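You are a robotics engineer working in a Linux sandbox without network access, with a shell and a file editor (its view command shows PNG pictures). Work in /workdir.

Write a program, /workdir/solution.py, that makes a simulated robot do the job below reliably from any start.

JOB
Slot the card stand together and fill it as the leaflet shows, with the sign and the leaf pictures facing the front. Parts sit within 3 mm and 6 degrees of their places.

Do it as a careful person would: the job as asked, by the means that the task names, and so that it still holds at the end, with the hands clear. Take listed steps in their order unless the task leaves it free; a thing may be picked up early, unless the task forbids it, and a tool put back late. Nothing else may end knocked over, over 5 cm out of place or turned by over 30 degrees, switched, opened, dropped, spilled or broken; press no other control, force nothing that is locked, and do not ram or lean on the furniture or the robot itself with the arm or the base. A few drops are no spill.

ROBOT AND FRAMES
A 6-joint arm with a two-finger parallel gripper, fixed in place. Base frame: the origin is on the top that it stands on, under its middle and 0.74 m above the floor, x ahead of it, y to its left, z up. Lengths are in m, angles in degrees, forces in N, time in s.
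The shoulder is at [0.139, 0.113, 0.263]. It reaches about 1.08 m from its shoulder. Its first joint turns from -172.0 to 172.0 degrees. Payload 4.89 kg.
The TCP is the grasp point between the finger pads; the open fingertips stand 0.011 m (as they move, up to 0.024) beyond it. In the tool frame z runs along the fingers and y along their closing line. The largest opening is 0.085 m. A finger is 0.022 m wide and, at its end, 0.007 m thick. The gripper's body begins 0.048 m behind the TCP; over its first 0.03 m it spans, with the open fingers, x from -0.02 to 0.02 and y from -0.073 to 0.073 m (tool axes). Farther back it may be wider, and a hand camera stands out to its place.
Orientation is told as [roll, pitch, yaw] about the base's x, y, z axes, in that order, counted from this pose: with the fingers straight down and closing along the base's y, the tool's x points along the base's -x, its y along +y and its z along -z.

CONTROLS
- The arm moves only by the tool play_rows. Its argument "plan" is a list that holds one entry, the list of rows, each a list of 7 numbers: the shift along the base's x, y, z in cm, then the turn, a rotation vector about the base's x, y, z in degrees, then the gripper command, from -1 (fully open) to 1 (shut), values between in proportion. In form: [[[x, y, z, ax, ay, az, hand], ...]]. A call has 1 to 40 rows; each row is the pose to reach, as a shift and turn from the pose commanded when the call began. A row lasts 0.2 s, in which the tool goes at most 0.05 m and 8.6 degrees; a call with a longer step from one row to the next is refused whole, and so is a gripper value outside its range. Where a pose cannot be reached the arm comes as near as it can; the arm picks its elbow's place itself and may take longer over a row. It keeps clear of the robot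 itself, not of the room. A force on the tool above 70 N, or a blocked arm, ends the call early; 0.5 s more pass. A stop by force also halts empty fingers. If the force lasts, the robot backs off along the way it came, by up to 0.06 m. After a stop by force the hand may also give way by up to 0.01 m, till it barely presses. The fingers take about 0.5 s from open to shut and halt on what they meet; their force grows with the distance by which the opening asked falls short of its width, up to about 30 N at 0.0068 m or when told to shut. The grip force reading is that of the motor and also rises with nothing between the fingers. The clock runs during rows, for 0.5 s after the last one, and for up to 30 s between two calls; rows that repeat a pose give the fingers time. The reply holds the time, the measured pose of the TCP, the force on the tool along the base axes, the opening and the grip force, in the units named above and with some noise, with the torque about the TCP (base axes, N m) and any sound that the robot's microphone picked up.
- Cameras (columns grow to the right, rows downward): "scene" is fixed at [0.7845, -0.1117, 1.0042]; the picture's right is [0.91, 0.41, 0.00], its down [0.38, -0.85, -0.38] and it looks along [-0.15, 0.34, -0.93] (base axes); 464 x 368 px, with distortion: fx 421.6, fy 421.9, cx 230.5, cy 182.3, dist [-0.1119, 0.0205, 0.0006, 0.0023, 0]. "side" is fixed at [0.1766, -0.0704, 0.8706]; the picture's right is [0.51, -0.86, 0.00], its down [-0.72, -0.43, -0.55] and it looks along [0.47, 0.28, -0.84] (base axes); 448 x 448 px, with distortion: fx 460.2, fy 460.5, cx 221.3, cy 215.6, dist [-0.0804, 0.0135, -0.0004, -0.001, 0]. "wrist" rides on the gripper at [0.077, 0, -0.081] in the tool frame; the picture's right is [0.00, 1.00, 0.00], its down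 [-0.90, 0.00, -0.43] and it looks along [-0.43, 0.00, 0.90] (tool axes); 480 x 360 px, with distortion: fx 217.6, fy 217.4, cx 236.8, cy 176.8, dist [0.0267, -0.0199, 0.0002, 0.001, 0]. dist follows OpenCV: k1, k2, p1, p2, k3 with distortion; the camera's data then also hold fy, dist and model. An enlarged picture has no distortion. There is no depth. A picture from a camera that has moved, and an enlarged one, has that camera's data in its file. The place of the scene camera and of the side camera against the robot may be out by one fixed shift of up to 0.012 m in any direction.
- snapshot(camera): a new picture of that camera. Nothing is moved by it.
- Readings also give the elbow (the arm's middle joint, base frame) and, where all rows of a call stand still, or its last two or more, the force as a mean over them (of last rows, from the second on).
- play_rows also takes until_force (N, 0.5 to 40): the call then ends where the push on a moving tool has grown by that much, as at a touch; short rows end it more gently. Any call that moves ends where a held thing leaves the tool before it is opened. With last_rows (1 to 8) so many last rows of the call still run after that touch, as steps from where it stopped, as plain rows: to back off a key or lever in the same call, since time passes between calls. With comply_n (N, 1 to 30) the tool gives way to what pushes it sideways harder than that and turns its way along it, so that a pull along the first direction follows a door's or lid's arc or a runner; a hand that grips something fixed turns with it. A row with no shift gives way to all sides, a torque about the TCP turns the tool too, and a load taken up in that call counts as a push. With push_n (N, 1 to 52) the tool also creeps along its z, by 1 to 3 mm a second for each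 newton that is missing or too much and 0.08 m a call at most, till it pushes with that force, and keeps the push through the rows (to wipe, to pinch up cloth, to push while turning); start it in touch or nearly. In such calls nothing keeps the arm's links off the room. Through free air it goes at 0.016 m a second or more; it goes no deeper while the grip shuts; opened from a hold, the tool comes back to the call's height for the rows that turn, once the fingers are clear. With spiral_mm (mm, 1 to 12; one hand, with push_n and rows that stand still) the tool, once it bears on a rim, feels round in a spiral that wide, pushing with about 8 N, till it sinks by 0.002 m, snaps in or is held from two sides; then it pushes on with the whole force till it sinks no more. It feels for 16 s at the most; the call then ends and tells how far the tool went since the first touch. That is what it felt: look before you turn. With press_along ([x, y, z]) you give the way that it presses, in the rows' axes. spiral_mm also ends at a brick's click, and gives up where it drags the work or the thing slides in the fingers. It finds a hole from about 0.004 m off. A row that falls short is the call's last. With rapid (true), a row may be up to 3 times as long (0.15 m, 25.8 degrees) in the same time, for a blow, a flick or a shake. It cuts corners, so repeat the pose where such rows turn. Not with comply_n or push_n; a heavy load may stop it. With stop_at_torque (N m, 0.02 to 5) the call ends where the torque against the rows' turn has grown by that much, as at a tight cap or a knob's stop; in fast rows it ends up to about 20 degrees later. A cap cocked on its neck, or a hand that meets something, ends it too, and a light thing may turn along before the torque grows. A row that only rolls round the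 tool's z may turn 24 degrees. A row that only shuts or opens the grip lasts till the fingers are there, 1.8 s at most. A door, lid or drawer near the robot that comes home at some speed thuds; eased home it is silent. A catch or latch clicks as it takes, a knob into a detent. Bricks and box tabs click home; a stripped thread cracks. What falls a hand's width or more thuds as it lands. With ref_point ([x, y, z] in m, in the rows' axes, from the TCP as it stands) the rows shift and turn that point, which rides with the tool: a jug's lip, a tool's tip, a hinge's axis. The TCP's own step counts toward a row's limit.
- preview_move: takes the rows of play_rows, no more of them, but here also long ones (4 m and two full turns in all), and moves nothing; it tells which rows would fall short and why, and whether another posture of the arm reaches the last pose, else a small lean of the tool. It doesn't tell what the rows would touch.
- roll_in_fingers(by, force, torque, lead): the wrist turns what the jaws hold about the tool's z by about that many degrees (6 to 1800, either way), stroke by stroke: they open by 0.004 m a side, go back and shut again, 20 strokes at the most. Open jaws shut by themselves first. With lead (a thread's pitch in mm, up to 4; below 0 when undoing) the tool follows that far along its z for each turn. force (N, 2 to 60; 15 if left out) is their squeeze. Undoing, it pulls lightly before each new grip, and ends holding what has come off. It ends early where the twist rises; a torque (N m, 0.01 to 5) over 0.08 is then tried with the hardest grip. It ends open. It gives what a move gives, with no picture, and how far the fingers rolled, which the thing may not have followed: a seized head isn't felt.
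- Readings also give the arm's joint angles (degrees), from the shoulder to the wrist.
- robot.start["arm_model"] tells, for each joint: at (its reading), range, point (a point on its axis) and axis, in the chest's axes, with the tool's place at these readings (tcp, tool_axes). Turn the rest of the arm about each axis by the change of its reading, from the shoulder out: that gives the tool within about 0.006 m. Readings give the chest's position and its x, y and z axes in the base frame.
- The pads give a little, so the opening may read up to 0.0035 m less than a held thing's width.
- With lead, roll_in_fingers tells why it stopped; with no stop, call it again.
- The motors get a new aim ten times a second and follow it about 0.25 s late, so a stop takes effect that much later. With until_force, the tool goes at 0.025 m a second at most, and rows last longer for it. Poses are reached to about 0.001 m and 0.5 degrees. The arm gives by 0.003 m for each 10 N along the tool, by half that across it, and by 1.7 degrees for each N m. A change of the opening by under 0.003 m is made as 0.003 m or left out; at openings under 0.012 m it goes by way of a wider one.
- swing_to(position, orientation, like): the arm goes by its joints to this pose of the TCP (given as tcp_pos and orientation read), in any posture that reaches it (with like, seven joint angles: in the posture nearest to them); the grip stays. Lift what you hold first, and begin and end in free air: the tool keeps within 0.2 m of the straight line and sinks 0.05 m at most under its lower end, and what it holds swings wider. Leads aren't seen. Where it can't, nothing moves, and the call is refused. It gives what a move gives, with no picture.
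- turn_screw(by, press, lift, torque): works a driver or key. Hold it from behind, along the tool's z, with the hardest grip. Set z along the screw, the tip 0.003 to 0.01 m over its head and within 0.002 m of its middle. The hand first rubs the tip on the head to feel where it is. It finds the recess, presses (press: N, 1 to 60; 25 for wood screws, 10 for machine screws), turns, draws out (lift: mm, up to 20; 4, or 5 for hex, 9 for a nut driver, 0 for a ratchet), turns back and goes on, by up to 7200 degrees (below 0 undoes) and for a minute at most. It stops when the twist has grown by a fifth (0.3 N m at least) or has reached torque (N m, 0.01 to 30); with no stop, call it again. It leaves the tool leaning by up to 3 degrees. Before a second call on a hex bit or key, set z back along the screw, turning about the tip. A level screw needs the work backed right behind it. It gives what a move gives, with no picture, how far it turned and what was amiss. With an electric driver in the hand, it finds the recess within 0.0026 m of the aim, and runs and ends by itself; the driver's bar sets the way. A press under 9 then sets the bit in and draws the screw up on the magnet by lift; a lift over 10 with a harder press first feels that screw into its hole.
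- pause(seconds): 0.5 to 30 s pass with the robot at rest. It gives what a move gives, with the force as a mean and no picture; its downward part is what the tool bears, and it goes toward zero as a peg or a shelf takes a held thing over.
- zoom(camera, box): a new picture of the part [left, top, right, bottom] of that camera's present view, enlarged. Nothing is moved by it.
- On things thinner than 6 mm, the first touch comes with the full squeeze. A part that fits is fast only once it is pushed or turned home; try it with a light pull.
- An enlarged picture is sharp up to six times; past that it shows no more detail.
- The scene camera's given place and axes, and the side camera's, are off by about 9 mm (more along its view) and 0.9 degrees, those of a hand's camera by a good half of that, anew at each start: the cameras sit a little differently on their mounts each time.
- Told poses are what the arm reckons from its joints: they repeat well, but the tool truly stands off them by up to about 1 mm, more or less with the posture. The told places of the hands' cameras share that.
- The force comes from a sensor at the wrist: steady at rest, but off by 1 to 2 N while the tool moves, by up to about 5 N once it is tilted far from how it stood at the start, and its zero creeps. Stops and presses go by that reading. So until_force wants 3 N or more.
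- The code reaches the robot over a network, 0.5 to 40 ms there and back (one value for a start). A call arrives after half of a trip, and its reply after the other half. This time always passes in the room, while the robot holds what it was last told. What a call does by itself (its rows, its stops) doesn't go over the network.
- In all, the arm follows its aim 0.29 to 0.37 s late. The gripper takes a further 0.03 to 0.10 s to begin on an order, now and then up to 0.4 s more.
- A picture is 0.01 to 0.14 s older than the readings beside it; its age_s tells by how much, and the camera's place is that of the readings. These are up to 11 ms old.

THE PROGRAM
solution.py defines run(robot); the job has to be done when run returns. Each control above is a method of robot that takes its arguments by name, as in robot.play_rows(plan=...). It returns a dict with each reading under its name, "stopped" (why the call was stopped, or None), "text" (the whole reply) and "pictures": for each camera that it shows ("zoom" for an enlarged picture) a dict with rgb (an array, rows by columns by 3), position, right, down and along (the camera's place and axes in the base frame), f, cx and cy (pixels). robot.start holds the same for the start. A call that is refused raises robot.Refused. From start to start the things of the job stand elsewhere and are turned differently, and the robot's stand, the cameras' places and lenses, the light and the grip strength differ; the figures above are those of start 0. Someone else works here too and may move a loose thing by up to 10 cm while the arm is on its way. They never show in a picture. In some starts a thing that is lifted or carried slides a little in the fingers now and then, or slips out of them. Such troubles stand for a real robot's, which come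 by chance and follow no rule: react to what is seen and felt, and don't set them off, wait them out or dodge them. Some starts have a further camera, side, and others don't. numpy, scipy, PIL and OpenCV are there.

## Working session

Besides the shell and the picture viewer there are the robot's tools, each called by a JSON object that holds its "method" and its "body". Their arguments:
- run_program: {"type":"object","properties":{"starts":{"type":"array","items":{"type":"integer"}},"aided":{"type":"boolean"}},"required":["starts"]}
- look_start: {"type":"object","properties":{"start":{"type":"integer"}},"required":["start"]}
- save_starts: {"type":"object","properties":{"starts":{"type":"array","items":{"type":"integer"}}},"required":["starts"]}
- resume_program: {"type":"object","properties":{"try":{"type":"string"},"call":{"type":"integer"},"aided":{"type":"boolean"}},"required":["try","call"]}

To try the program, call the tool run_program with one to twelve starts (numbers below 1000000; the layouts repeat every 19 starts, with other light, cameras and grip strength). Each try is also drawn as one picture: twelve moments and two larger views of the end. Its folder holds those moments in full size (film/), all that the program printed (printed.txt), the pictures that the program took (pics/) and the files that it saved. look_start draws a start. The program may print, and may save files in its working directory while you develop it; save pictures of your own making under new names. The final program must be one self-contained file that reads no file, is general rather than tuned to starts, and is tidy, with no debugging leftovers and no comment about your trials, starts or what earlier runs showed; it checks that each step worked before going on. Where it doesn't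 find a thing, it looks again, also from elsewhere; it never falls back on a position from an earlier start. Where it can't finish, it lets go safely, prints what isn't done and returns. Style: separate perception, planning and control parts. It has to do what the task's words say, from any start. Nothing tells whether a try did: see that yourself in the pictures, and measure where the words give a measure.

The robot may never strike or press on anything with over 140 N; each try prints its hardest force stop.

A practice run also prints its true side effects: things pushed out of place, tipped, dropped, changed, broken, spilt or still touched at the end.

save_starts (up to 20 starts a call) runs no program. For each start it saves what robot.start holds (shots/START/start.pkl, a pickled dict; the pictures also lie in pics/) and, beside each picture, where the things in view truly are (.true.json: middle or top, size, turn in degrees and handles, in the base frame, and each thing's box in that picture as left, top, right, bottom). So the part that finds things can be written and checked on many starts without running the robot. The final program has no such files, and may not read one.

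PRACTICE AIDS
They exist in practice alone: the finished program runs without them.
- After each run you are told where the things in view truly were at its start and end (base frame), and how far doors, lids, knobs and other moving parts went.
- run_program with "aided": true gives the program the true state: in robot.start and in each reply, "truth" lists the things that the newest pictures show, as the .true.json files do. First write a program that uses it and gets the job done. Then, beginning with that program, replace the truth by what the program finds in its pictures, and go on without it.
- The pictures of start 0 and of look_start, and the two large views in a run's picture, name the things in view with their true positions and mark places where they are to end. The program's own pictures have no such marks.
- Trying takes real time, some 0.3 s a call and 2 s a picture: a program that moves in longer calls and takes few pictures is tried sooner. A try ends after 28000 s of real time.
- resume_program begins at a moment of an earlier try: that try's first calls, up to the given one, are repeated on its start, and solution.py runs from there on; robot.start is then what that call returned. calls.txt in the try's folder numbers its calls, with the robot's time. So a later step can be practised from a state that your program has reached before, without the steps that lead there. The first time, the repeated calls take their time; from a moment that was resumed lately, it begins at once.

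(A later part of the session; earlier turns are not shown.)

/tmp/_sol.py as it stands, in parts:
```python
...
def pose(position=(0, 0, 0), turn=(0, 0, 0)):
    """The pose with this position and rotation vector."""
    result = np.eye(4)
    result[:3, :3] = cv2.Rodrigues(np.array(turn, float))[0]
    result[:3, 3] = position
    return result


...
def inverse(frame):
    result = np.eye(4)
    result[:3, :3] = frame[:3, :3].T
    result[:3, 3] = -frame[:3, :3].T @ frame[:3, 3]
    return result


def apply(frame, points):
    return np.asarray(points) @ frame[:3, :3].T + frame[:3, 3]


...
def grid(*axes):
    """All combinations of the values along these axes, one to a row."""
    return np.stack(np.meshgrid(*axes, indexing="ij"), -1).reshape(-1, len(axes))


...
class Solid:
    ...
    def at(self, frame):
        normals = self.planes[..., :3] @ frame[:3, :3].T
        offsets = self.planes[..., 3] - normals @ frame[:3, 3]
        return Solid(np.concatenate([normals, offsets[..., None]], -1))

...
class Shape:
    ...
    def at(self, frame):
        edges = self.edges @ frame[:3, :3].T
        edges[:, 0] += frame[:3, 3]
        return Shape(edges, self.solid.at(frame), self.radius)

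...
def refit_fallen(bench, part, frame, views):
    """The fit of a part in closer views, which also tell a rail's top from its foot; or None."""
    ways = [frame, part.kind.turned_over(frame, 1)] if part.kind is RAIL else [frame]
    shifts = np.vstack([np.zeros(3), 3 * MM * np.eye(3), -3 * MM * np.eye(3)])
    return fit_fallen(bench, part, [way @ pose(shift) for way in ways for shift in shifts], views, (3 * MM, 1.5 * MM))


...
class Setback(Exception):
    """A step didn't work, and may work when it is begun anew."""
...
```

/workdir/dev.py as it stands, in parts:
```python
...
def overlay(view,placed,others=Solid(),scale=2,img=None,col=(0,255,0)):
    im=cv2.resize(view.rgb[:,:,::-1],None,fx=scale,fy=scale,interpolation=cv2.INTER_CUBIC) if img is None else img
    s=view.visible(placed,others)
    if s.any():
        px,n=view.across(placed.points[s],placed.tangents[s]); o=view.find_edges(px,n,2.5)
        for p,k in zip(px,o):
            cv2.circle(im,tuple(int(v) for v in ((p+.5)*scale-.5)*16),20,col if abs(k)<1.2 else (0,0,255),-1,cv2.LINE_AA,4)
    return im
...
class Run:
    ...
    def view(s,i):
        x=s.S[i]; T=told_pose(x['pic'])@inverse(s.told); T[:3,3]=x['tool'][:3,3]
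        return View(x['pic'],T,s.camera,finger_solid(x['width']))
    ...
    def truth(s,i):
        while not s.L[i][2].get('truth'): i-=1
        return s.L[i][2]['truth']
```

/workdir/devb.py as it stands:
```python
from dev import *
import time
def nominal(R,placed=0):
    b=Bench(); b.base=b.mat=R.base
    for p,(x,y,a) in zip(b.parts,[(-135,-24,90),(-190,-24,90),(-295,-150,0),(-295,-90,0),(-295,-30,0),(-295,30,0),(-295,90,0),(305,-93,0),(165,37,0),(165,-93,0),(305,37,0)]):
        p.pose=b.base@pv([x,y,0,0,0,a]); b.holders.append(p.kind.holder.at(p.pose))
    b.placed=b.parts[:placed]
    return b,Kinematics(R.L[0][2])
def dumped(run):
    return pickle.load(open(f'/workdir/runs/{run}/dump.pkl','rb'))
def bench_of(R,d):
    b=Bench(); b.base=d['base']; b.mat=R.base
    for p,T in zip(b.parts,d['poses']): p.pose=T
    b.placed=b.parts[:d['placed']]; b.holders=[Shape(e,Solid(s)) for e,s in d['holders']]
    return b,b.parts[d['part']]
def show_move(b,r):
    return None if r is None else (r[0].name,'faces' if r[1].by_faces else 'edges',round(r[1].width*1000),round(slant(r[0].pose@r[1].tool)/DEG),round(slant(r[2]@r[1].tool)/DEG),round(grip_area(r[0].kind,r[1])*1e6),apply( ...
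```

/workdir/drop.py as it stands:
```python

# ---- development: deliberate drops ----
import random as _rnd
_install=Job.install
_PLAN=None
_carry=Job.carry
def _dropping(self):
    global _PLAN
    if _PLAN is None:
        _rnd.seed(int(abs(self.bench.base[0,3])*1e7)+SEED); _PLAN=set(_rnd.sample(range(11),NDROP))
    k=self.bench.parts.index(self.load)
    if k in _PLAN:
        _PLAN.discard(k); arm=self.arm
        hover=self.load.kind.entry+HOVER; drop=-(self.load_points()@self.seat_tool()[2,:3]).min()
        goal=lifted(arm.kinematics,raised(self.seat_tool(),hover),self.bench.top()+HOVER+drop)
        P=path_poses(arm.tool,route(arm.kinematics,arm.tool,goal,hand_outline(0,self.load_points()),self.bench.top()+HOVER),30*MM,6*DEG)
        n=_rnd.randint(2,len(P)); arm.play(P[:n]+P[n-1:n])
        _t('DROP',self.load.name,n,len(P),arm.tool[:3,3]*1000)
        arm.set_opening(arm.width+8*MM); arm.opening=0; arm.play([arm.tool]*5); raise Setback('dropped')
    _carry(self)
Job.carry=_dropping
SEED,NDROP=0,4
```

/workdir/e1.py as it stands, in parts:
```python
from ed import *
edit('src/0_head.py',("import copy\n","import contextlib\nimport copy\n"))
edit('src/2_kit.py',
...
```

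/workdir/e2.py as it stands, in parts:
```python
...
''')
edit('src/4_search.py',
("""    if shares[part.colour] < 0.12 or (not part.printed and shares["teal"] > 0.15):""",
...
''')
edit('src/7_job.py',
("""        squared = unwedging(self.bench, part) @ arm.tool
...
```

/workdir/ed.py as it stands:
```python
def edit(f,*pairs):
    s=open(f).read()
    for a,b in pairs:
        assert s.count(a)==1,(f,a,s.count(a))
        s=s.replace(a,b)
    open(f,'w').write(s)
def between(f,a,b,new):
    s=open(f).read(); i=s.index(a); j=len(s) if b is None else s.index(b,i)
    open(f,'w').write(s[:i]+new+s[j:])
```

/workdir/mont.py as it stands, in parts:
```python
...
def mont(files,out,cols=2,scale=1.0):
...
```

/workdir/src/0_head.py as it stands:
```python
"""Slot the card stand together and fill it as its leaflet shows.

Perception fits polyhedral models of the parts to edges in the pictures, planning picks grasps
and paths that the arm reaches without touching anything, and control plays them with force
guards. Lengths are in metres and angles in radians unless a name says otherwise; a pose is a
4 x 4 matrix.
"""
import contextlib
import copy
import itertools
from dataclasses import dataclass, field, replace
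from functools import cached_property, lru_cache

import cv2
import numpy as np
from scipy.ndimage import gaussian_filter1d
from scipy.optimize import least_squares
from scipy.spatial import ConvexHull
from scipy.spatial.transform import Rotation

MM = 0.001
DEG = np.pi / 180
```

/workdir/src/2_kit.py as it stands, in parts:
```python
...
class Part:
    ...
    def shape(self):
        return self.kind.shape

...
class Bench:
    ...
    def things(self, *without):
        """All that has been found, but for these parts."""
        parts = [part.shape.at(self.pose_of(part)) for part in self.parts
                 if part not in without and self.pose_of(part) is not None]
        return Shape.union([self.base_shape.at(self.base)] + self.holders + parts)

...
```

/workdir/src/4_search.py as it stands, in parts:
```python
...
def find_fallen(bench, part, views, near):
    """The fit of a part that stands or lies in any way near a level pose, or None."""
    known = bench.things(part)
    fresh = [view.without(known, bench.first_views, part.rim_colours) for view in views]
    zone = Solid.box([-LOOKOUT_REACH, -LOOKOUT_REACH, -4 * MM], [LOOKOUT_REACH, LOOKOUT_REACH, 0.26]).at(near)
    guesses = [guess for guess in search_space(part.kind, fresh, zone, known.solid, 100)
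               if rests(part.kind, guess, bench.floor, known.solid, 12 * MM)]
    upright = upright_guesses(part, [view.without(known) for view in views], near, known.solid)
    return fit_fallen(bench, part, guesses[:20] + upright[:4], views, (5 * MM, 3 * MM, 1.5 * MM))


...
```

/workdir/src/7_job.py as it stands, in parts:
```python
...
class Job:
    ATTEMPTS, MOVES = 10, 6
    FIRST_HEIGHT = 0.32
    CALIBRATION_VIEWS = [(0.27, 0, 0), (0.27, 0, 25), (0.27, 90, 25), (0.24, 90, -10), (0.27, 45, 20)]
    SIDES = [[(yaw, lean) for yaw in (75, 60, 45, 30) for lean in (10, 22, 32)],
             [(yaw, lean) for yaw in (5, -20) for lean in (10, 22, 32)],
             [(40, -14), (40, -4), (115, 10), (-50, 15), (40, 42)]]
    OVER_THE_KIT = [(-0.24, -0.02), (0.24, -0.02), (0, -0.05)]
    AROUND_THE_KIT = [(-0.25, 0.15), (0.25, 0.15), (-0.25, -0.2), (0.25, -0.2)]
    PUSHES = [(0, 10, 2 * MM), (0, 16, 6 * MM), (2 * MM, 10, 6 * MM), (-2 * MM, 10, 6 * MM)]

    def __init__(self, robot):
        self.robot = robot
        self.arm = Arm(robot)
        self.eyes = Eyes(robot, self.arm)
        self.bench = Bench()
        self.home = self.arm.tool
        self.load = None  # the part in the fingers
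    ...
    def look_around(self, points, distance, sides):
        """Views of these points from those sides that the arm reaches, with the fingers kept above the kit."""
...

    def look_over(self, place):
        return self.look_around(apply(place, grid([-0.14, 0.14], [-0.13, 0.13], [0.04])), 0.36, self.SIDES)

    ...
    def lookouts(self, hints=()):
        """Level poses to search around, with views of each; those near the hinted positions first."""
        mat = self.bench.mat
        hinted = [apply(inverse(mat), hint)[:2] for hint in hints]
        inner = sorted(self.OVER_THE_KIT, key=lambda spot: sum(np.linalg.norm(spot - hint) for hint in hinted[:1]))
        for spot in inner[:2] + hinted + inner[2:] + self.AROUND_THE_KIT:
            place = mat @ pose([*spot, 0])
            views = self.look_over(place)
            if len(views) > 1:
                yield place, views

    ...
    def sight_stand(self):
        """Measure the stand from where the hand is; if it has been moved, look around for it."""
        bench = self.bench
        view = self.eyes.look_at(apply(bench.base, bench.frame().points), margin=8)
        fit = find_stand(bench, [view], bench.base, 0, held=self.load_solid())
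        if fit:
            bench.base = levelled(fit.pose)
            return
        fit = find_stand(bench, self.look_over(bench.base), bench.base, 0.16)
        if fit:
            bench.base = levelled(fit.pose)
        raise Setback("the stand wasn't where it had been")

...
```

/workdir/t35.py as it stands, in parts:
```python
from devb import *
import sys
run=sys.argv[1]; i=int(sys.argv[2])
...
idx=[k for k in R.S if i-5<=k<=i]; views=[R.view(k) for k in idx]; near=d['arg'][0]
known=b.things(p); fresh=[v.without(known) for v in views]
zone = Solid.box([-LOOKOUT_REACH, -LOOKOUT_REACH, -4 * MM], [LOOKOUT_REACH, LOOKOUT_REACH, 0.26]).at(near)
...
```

```bash
cd /workdir; sed -i 's/fresh=\[v.without(known) for v in views\]/fresh=[v.without(known,firsts(R),p.rim_colours) for v in views]/; s/^import sys/import sys\nfrom t39 import firsts/' t35.py; python t35.py 015_start29 356 | cut -c1-170 | awk '(NR>1 && NR<=14) || (NR>31 && NR<45)'
```

```text
[714.28 246.26 215.32] [ 0.17 -0.3   0.94]
[717.9  238.24 235.56] [ 0.17 -0.29  0.94]
[707.15 266.58 174.56] [ 0.04  1.   -0.03]
[713.01 262.46 205.11] [ 0.17 -0.34  0.92]
[722.68 293.5  144.  ] [ 0.39  0.5  -0.77]
[720.46 247.79 246.08] [ 0.17 -0.34  0.92]
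[677.12 219.17 266.59] [ 0.82 -0.03  0.57]
[756.54 335.07  76.5 ] [ 0.39  0.49 -0.78]
False [742.7  276.03 173.31] [-0.94  0.33 -0.1 ] 120 | 0.55 58 1 [742.05 274.05 169.76] False
False [742.7  276.03 173.31] [0.94 0.33 0.1 ] -60 | 0.55 58 1 [742.05 274.05 169.76] False
False [741.12 278.73 164.73] [0.94 0.33 0.1 ] -60 | 0.59 70 4 [743.23 279.32 162.54] False
False [741.12 278.73 164.73] [-0.94  0.33 -0.1 ] 120 | 0.59 70 4 [743.23 279.31 162.54] False
False [744.27 273.33 181.89] [-0.94  0.33 -0.1 ] 120 | 0.6 55 4 [743.17 272.55 182.1 ] False
False [745.02 284.85 165.64] [-0.92  0.35 -0.16] 116 | 0.44 48 -3 [742.96 286.06 161.74] False
False [745.02 284.85 165.64] [0.92 0.35 0.16] -64 | 0.44 48 -3 [742.96 286.06 161.73] False
False [759.37 276.04 184.1 ] [ 0.1   0.33 -0.94] -165 | 0.62 66 3 [759.19 272.42 181.61] False
```

```bash
cd /workdir; python - <<'EOF'
from devb import *
R=Run('015_start29'); print([t for t in R.truth(356) if 'purple' in t['name']])
EOF
```

```text
[{'name': 'purple card box', 'centre': [0.774, 0.265, 0.172], 'size': [0.108, 0.015, 0.078], 'yaw': -1.0, 'tilt': 33, 'foot_top_z': [0.109, 0.234]}]
```

```bash
cd /workdir; cat > e3.py <<'EOF'
from ed import *
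edit('src/7_job.py',
("""    OVER_THE_KIT = [(-0.24, -0.02), (0.24, -0.02), (0, -0.05)]
    AROUND_THE_KIT = [(-0.25, 0.15), (0.25, 0.15), (-0.25, -0.2), (0.25, -0.2)]
""","""    OVER_THE_KIT = [(-0.24, -0.02, 0.04), (0.24, -0.02, 0.04), (0, -0.05, 0.04), (0, 0.03, 0.15)]
    AROUND_THE_KIT = [(x, y, 0.04) for y in (0.15, -0.2) for x in (-0.25, 0.25)]
"""),
("""    def look_over(self, place):
        return self.look_around(apply(place, grid([-0.14, 0.14], [-0.13, 0.13], [0.04])), 0.36, self.SIDES)""",
"""    def look_over(self, place, height):
        return self.look_around(apply(place, grid([-0.14, 0.14], [-0.13, 0.13], [height])), 0.36, self.SIDES)"""),
("""        hinted = [apply(inverse(mat), hint)[:2] for hint in hints]
        inner = sorted(self.OVER_THE_KIT, key=lambda spot: sum(np.linalg.norm(spot - hint) for hint in hinted[:1]))
        for spot in inner[:2] + hinted + inner[2:] + self.AROUND_THE_KIT:
            place = mat @ pose([*spot, 0])
            views = self.look_over(place)
""","""        hinted = [(*apply(inverse(mat), hint)[:2], 0.04) for hint in hints]
        inner = sorted(self.OVER_THE_KIT, key=lambda spot: math.dist(spot[:2], hinted[0][:2]) if hinted else 0)
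        for x, y, height in inner[:2] + hinted + inner[2:] + self.AROUND_THE_KIT:
            place = mat @ pose([x, y, 0])
            views = self.look_over(place, height)
"""),
("self.look_over(bench.base), bench.base, 0.16)","self.look_over(bench.base, 0.06), bench.base, 0.16)"))
edit('src/0_head.py',("import itertools\n","import itertools\nimport math\n"))
edit('src/4_search.py',("LOOKOUT_REACH, 0.26])","LOOKOUT_REACH, 0.28])"))
EOF
python e3.py && ./build.sh rec.py drop.py
```

```text
2094 solution.py
```

{"method": "run_program", "body": {"starts": [29,31,32,33,34], "aided": true}}

```text
start 29: the program ran to its end; ended at 155 s after 62 calls; force stops 0; side effects: none; picture: runs/016_start29/film.png
truly, at the start (base frame, m): stand base middle [0.763, 0.22, 0.024], turned -1.0 degrees; stepped side middle [0.628, 0.199, 0.075], turned -1.0 degrees; stepped side middle [0.573, 0.2, 0.075], turned -1.0 degrees; sign rail middle [0.466, 0.075, 0.039], turned -1.0 degrees; plain rail middle [0.467, 0.135, 0.039], turned -1.0 degrees; plain rail middle [0.467, 0.195, 0.039], turned -1.0 degrees; plain rail middle [0.468, 0.255, 0.039], turned -1.0 degrees; plain rail middle [0.469, 0.315, 0.039], turned -1.0 degrees; red card box middle [1.067, 0.123, 0.048], turned -1.0 degrees; yellow card box middle [0.928, 0.255, 0.048], turned -1.0 degrees; green card box middle [0.927, 0.125, 0.048], turned -1.0 degrees; purple card box middle [1.068, 0.253, 0.048], turned -1.0 degrees; grey project board middle [0.763, 0.197, 0.014], turned -1.0 degrees
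truly, at the end (base frame, m): stand base middle [0.763, 0.22, 0.024], turned -1.0 degrees; stepped side middle [0.706, 0.225, 0.042], turned 172.0 degrees; stepped side middle [0.573, 0.2, 0.075], turned -1.0 degrees; sign rail middle [0.466, 0.075, 0.039], turned -1.0 degrees; plain rail middle [0.467, 0.135, 0.039], turned -1.0 degrees; plain rail middle [0.467, 0.195, 0.039], turned -1.0 degrees; plain rail middle [0.468, 0.255, 0.039], turned -1.0 degrees; plain rail middle [0.469, 0.315, 0.039], turned -1.0 degrees; red card box middle [1.067, 0.123, 0.048], turned -1.0 degrees; yellow card box middle [0.928, 0.255, 0.048], turned -1.0 degrees; green card box middle [0.927, 0.125, 0.048], turned -1.0 degrees; purple card box middle [1.068, 0.253, 0.048], turned -1.0 degrees; grey project board middle [0.763, 0.197, 0.014], turned -1.0 degrees
Setback: dropped
Stopped, because the hand can't get at the right stepped side. Not in place: right stepped side, left stepped side, sign rail, plain rail 1, plain rail 2, plain rail 3, plain rail 4, red card box, yellow card box, green card box, purple card box.
cpu 49 calls 63

start 31: the program ran to its end; ended at 893 s after 465 calls; force stops 0; side effects: none; picture: runs/016_start31/film.png
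truly, at the start (base frame, m): stand base middle [0.76, 0.23, 0.024], turned 0.0 degrees; stepped side middle [0.625, 0.208, 0.075], turned 0.0 degrees; stepped side middle [0.57, 0.208, 0.075], turned 0.0 degrees; sign rail middle [0.465, 0.082, 0.039], turned 0.0 degrees; plain rail middle [0.465, 0.142, 0.039], turned 0.0 degrees; plain rail middle [0.465, 0.202, 0.039], turned 0.0 degrees; plain rail middle [0.465, 0.262, 0.039], turned 0.0 degrees; plain rail middle [0.465, 0.322, 0.039], turned 0.0 degrees; red card box middle [1.065, 0.137, 0.048], turned 0.0 degrees; yellow card box middle [0.925, 0.267, 0.048], turned 0.0 degrees; green card box middle [0.925, 0.137, 0.048], turned 0.0 degrees; purple card box middle [1.065, 0.267, 0.048], turned 0.0 degrees; green leaf blotter middle [0.237, 0.373, 0.024], turned 0.0 degrees; red leaf blotter middle [0.237, 0.275, 0.024], turned 0.0 degrees; leaf press leaflet middle [0.025, 0.564, 0.133], turned 0.0 degrees; felt pad middle [0.237, 0.177, 0.024], turned 0.0 degrees
truly, at the end (base frame, m): stand base middle [0.76, 0.23, 0.024], turned 0.0 degrees; stepped side middle [0.797, 0.237, 0.094], turned 0.0 degrees; stepped side middle [0.725, 0.237, 0.094], turned 0.0 degrees; sign rail middle [0.761, 0.184, 0.07], turned 0.0 degrees; plain rail middle [0.761, 0.236, 0.11], turned 0.0 degrees; plain rail middle [0.76, 0.211, 0.09], turned 0.0 degrees; plain rail middle [0.761, 0.263, 0.13], turned 0.0 degrees; plain rail middle [0.761, 0.288, 0.15], turned 0.0 degrees; red card box middle [0.761, 0.197, 0.119], turned 0.0 degrees; yellow card box middle [0.762, 0.222, 0.139], turned 0.0 degrees; green card box middle [0.761, 0.248, 0.159], turned -1.0 degrees; purple card box middle [0.761, 0.275, 0.179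], turned -1.0 degrees; green leaf blotter middle [0.237, 0.373, 0.024], turned 0.0 degrees; red leaf blotter middle [0.237, 0.275, 0.024], turned 0.0 degrees; leaf press leaflet middle [0.025, 0.564, 0.133], turned 0.0 degrees; felt pad middle [0.237, 0.177, 0.024], turned 0.0 degrees
Setback: dropped
Setback: dropped
Setback: dropped
Setback: dropped
Setback: stopped in row 5: the held thing left the tool; the commanded pose is now the measured one
cpu 127 calls 466

start 32: the program ran to its end; ended at 829 s after 453 calls; force stops 0; side effects: none; picture: runs/016_start32/film.png
truly, at the start (base frame, m): stand base middle [0.761, 0.22, 0.024], turned 0.0 degrees; stepped side middle [0.626, 0.198, 0.075], turned 0.0 degrees; stepped side middle [0.571, 0.198, 0.075], turned 0.0 degrees; sign rail middle [0.466, 0.072, 0.039], turned 0.0 degrees; plain rail middle [0.466, 0.132, 0.039], turned 0.0 degrees; plain rail middle [0.466, 0.192, 0.039], turned 0.0 degrees; plain rail middle [0.466, 0.252, 0.039], turned 0.0 degrees; plain rail middle [0.466, 0.312, 0.039], turned 0.0 degrees; red card box middle [1.066, 0.127, 0.048], turned 0.0 degrees; yellow card box middle [0.926, 0.257, 0.048], turned 0.0 degrees; green card box middle [0.926, 0.127, 0.048], turned 0.0 degrees; purple card box middle [1.066, 0.257, 0.048], turned 0.0 degrees
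truly, at the end (base frame, m): stand base middle [0.761, 0.22, 0.024], turned 0.0 degrees; stepped side middle [0.797, 0.227, 0.094], turned 0.0 degrees; stepped side middle [0.725, 0.227, 0.094], turned 0.0 degrees; sign rail middle [0.761, 0.174, 0.07], turned 0.0 degrees; plain rail middle [0.761, 0.226, 0.11], turned 0.0 degrees; plain rail middle [0.761, 0.2, 0.09], turned 0.0 degrees; plain rail middle [0.761, 0.252, 0.13], turned 0.0 degrees; plain rail middle [0.761, 0.278, 0.15], turned 0.0 degrees; red card box middle [0.761, 0.187, 0.119], turned 0.0 degrees; yellow card box middle [0.761, 0.213, 0.139], turned 0.0 degrees; green card box middle [0.762, 0.238, 0.159], turned 0.0 degrees; purple card box middle [0.76, 0.265, 0.179], turned 0.0 degrees
Setback: dropped
Setback: dropped
Setback: stopped in row 6: the held thing left the tool; the commanded pose is now the measured one
Setback: dropped
Setback: dropped
cpu 109 calls 454

start 33: the program ran to its end; ended at 776 s after 362 calls; force stops 0; side effects: none; picture: runs/016_start33/film.png
truly, at the start (base frame, m): stand base middle [0.76, 0.217, 0.024], turned 2.0 degrees; stepped side middle [0.625, 0.191, 0.075], turned 2.0 degrees; stepped side middle [0.57, 0.19, 0.075], turned 2.0 degrees; sign rail middle [0.469, 0.061, 0.039], turned 2.0 degrees; plain rail middle [0.467, 0.121, 0.039], turned 2.0 degrees; plain rail middle [0.465, 0.181, 0.039], turned 2.0 degrees; plain rail middle [0.464, 0.241, 0.039], turned 2.0 degrees; plain rail middle [0.462, 0.301, 0.039], turned 2.0 degrees; red card box middle [1.067, 0.132, 0.048], turned 2.0 degrees; yellow card box middle [0.924, 0.258, 0.048], turned 2.0 degrees; green card box middle [0.927, 0.128, 0.048],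 turned 2.0 degrees; purple card box middle [1.063, 0.262, 0.048], turned 2.0 degrees; card stand leaflet middle [0.703, 0.508, 0.133], turned 3.0 degrees; red leaf blotter middle [0.237, 0.275, 0.024], turned 0.0 degrees; green leaf blotter middle [0.237, 0.373, 0.024], turned 0.0 degrees; felt pad middle [0.237, 0.177, 0.024], turned 0.0 degrees
truly, at the end (base frame, m): stand base middle [0.76, 0.217, 0.024], turned 1.0 degrees; stepped side middle [0.796, 0.225, 0.094], turned 1.0 degrees; stepped side middle [0.724, 0.223, 0.094], turned 1.0 degrees; sign rail middle [0.761, 0.171, 0.07], turned 1.0 degrees; plain rail middle [0.76, 0.197, 0.09], turned 1.0 degrees; plain rail middle [0.76, 0.223, 0.11], turned -179.0 degrees; plain rail middle [0.759, 0.249, 0.13], turned 1.0 degrees; plain rail middle [0.759, 0.275, 0.15], turned 1.0 degrees; red card box middle [0.948, 0.187, 0.017], turned 168.0 degrees; yellow card box middle [0.924, 0.258, 0.048], turned 2.0 degrees; green card box middle [0.653, 0.088, 0.048], turned 1.0 degrees; purple card box middle [1.063, 0.262, 0.048], turned 2.0 degrees; card stand leaflet middle [0.703, 0.508, 0.133], turned 3.0 degrees; red leaf blotter middle [0.237, 0.275, 0.024], turned 0.0 degrees; green leaf blotter middle [0.237, 0.373, 0.024], turned 0.0 degrees; felt pad middle [0.237, 0.177, 0.024], turned 0.0 degrees
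Setback: dropped
Setback: dropped
Setback: the plain rail 2 didn't stay as it was set down
Setback: dropped
Stopped, because the hand can't get at the red card box. Not in place: red card box, yellow card box, green card box, purple card box.
cpu 166 calls 363

start 34: the program ran to its end; ended at 343 s after 122 calls; force stops 0; side effects: none; picture: runs/016_start34/film.png
truly, at the start (base frame, m): stand base middle [0.764, 0.214, 0.024], turned -1.0 degrees; stepped side middle [0.629, 0.194, 0.075], turned -1.0 degrees; stepped side middle [0.574, 0.195, 0.075], turned -1.0 degrees; sign rail middle [0.466, 0.071, 0.039], turned -1.0 degrees; plain rail middle [0.467, 0.131, 0.039], turned -1.0 degrees; plain rail middle [0.469, 0.191, 0.039], turned -1.0 degrees; plain rail middle [0.47, 0.251, 0.039], turned -1.0 degrees; plain rail middle [0.471, 0.311, 0.039], turned -1.0 degrees; red card box middle [1.067, 0.113, 0.048], turned -1.0 degrees; yellow card box middle [0.93, 0.246, 0.048], turned -1.0 degrees; green card box middle [0.927, 0.117, 0.048], turned -1.0 degrees; purple card box middle [1.07, 0.243, 0.048], turned -1.0 degrees; green leaf blotter middle [0.237, 0.373, 0.024], turned 0.0 degrees; red leaf blotter middle [0.237, 0.275, 0.024], turned 0.0 degrees; leaf press leaflet middle [0.025, 0.564, 0.133], turned 0.0 degrees; felt pad middle [0.237, 0.177, 0.024], turned 0.0 degrees
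truly, at the end (base frame, m): stand base middle [0.764, 0.214, 0.024], turned -1.0 degrees; stepped side middle [0.629, 0.194, 0.075], turned -1.0 degrees; stepped side middle [0.8, 0.221, 0.094], turned -1.0 degrees; sign rail middle [0.466, 0.071, 0.039], turned -1.0 degrees; plain rail middle [0.467, 0.131, 0.039], turned -1.0 degrees; plain rail middle [0.469, 0.191, 0.039], turned -1.0 degrees; plain rail middle [0.47, 0.251, 0.039], turned -1.0 degrees; plain rail middle [0.471, 0.311, 0.039], turned -1.0 degrees; red card box middle [1.067, 0.113, 0.048], turned -1.0 degrees; yellow card box middle [0.93, 0.246, 0.048], turned -1.0 degrees; green card box middle [0.927, 0.117, 0.048], turned -1.0 degrees; purple card box middle [1.07, 0.243, 0.048], turned -1.0 degrees; green leaf blotter middle [0.237, 0.373, 0.024], turned 0.0 degrees; red leaf blotter middle [0.237, 0.275, 0.024], turned 0.0 degrees; leaf press leaflet middle [0.025, 0.564, 0.133], turned 0.0 degrees; felt pad middle [0.237, 0.177, 0.024], turned 0.0 degrees
Setback: dropped
Stopped, because the right stepped side wasn't found. Not in place: right stepped side, left stepped side, sign rail, plain rail 1, plain rail 2, plain rail 3, plain rail 4, red card box, yellow card box, green card box, purple card box.
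cpu 121 calls 123
```

```bash
cd /workdir; cat > tr.sh <<'EOF'
#!/bin/bash
grep -v "delivered\|  stand 0\|fit seems\|seated True\|  held 0.[89]\|  held 1\|fit pick 0.[89]\|fit pick 1\|picked w\|  insert [0-9]\|  let go\|RAISED Setback('dropped\|SOUND" runs/$1/trace.txt | cut -c1-170
EOF
for s in 29 34; do echo "--- $s"; ./tr.sh 016_start$s | tail -22; done; echo --- 33; ./tr.sh 016_start33 | tail -48
```

```text
--- 29
[13] calibrate [ 68.2  10.1 -76.9] [761.84 220.53   9.85   0.     0.    -0.95] 1.00/924/17
[37] == right stepped side [10.  0. 82.] 0
[45] DROP right stepped side 12 14 [776.7 233.9 259.3]
[55]    find_fallen right stepped side 0.77/369/7 c=[705.53 226.28  48.13] up=[ 0.13 -0.97 -0.18] yaw=92 8s
[61]    refit_fallen right stepped side 0.73/477/8 c=[705.78 225.97  44.54] up=[ 0.11 -0.98 -0.14] yaw=91 1s
[61]   MOVE None 10s
[61] install RAISED Impasse("the hand can't get at the right stepped side")
--- 34
[13] calibrate [ 79.9   5.  -83.7] [763.91 213.12   8.3    0.     0.    -1.52] 1.00/924/17
[43] == right stepped side [10.  0. 82.] 0
[51] DROP right stepped side 14 14 [800.3 229.4 257. ]
[61]    find_fallen right stepped side 0.65/434/4 c=[799.9  219.26 101.13] up=[0.   0.01 1.  ] yaw=88 9s
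[67]    refit_fallen right stepped side None  1s
[73]    find_fallen right stepped side None  9s
[79]    find_fallen right stepped side None  9s
[85]    find_fallen right stepped side None  8s
[91]    find_fallen right stepped side None  5s
[97]    find_fallen right stepped side None  8s
[103]    find_fallen right stepped side None  9s
[109]    find_fallen right stepped side None  10s
[115]    find_fallen right stepped side None  8s
[121]    find_fallen right stepped side None  9s
[121] install RAISED Impasse("the right stepped side wasn't found")
--- 33
[13] calibrate [ 73.2   7.  -83.2] [759.93 217.07   9.51   0.     0.     1.37] 1.00/924/18
[37] == right stepped side [10.  0. 82.] 0
[58] == left stepped side [10.  0. 82.] 0
[66] DROP left stepped side 15 15 [723.4 233.7 277.2]
[76]    find_fallen left stepped side None  10s
[82]    find_fallen left stepped side 0.68/326/7 c=[724.14 223.02 105.99] up=[0.   0.01 1.  ] yaw=92 11s
[88]    refit_fallen left stepped side 0.66/518/5 c=[722.88 220.76 107.21] up=[0.02 0.   1.  ] yaw=91 1s
[88] == left stepped side [10.  0. 82.] 0
[90]     fit pick 0.74/84/12 
[109] == sign rail [ 0.  0. 64.] 0
[129] == plain rail 1 [ 0.  0. 64.] 0
[149] == plain rail 2 [ 0.  0. 64.] 0
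[157] DROP plain rail 2 6 19 [465.5 181.4 259.8]
[167]    find_fallen plain rail 2 None  6s
[173]    find_fallen plain rail 2 None  6s
[179]    find_fallen plain rail 2 0.83/345/14 c=[466.97 151.61  27.81] up=[-0.02  1.    0.04] yaw=1 7s
[185]    refit_fallen plain rail 2 0.86/419/19 c=[466.73 151.93  26.83] up=[-0.  1. -0.] yaw=2 1s
[185]   MOVE ('plain rail 2', 'edges', 60, 'slants', 45, 45, 'area', 115, 'c=[-214.58 -127.64   68.07] up=[1. 0. 0.] yaw=60') 3s
[185] == plain rail 2 [54. 10. 30.] 90
[195]   held 0.78/135/13 2 [-0.97  0.63 -0.04  0.4   0.4  -1.08]
[206]    refit_fallen plain rail 2 None  1s
[206] install RAISED Setback("the plain rail 2 didn't stay as it was set down")
[212]    find_fallen plain rail 2 0.84/361/15 c=[484.35 118.86  27.34] up=[-0.01  1.   -0.02] yaw=-28 7s
[218]    refit_fallen plain rail 2 0.87/407/16 c=[484.37 119.24  26.39] up=[-0.  1. -0.] yaw=-28 1s
[218]   MOVE ('plain rail 2', 'edges', 60, 'slants', 45, 45, 'area', 128, 'c=[-214.58 -127.64   68.07] up=[-1.  0.  0.] yaw=60') 2s
[218] == plain rail 2 [-16.  10.  30.] 90
[240]    refit_fallen plain rail 2 0.98/422/23 c=[548.56  84.39  77.42] up=[-1. -0. -0.] yaw=-36 1s
[240] == plain rail 2 [-48.   0.  66.] 30
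[261] == plain rail 3 [ 0.  0. 64.] 0
[281] == plain rail 4 [ 0.  0. 64.] 0
[300] == red card box [-10.   0.  86.] 26
[308] DROP red card box 15 18 [801.2 174.6 301.9]
[318]    find_fallen red card box None  6s
[324]    find_fallen red card box None  7s
[330]    find_fallen red card box 0.68/160/7 c=[943.53 183.86  23.69] up=[0.02 1.   0.04] yaw=-13 7s
[338]    refit_fallen red card box 0.75/281/8 c=[946.77 185.24  22.04] up=[0.   1.   0.06] yaw=-13 1s
[338]   MOVE ('green card box', 'faces', 15, 'slants', 0, 0, 'area', 351, 'c=[-109.47 -127.11   38.95] up=[0. 0. 1.] yaw=0') 10s
[338] == green card box [11.  0. 84.] 0
[340]     fit pick 0.69/36/6 
[361]    refit_fallen green card box 1.00/408/26 c=[653.11  88.13  48.31] up=[0. 0. 1.] yaw=1 1s
[361]   MOVE None 29s
[361] install RAISED Impasse("the hand can't get at the red card box")
```

```bash
cd /workdir; cat > t40.py <<'EOF'
from devb import *
import sys
# overlay of refit results: run:i  (dump index of a refit call)
ims=[]
for a in sys.argv[1:]:
    run,i=a.split(':'); i=int(i); R=Run(run)
    d=[d for d in dumped(run) if d['i']==i][0]; b,p=bench_of(R,d)
    idx=[i]
    while idx[-1]-2 in R.S and len(idx)<3+p.printed: idx.append(idx[-1]-2)
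    views=[R.view(k) for k in idx[::-1]]; f=refit_fallen(b,p,d['arg'][0],views); T=d['arg'][0] if f is None else f.pose
    print(a,f and (f.support,f.count),[(t['centre'],t['yaw'],t['tilt']) for t in R.truth(i) if p.name.split()[-1] in t['name'] and np.linalg.norm(t['centre']-apply(T,p.kind.middle))<.04],apply(T,p.kind.middle)*1000)
    ims+=[overlay(v,p.shape.at(T),b.things(p).solid,1.25) for v in views[:3]]
mont(ims,'pics/o.png',3)
EOF
python t40.py 016_start29:61 016_start34:67 016_start33:88 016_start33:338
```

```text
016_start29:61 (np.float64(0.7262034445885374), 477) [([0.706, 0.225, 0.042], 172.0, 90)] [705.78 225.97  44.54]
016_start34:67 None [([0.8, 0.221, 0.094], -1.0, 0)] [799.9  219.26 101.13]
016_start33:88 (np.float64(0.6597222415045793), 518) [([0.723, 0.223, 0.094], 1.0, 0)] [722.88 220.76 107.21]
016_start33:338 (np.float64(0.7512417061808051), 281) [([0.948, 0.187, 0.017], 168.0, 90)] [946.77 185.24  22.04]
```

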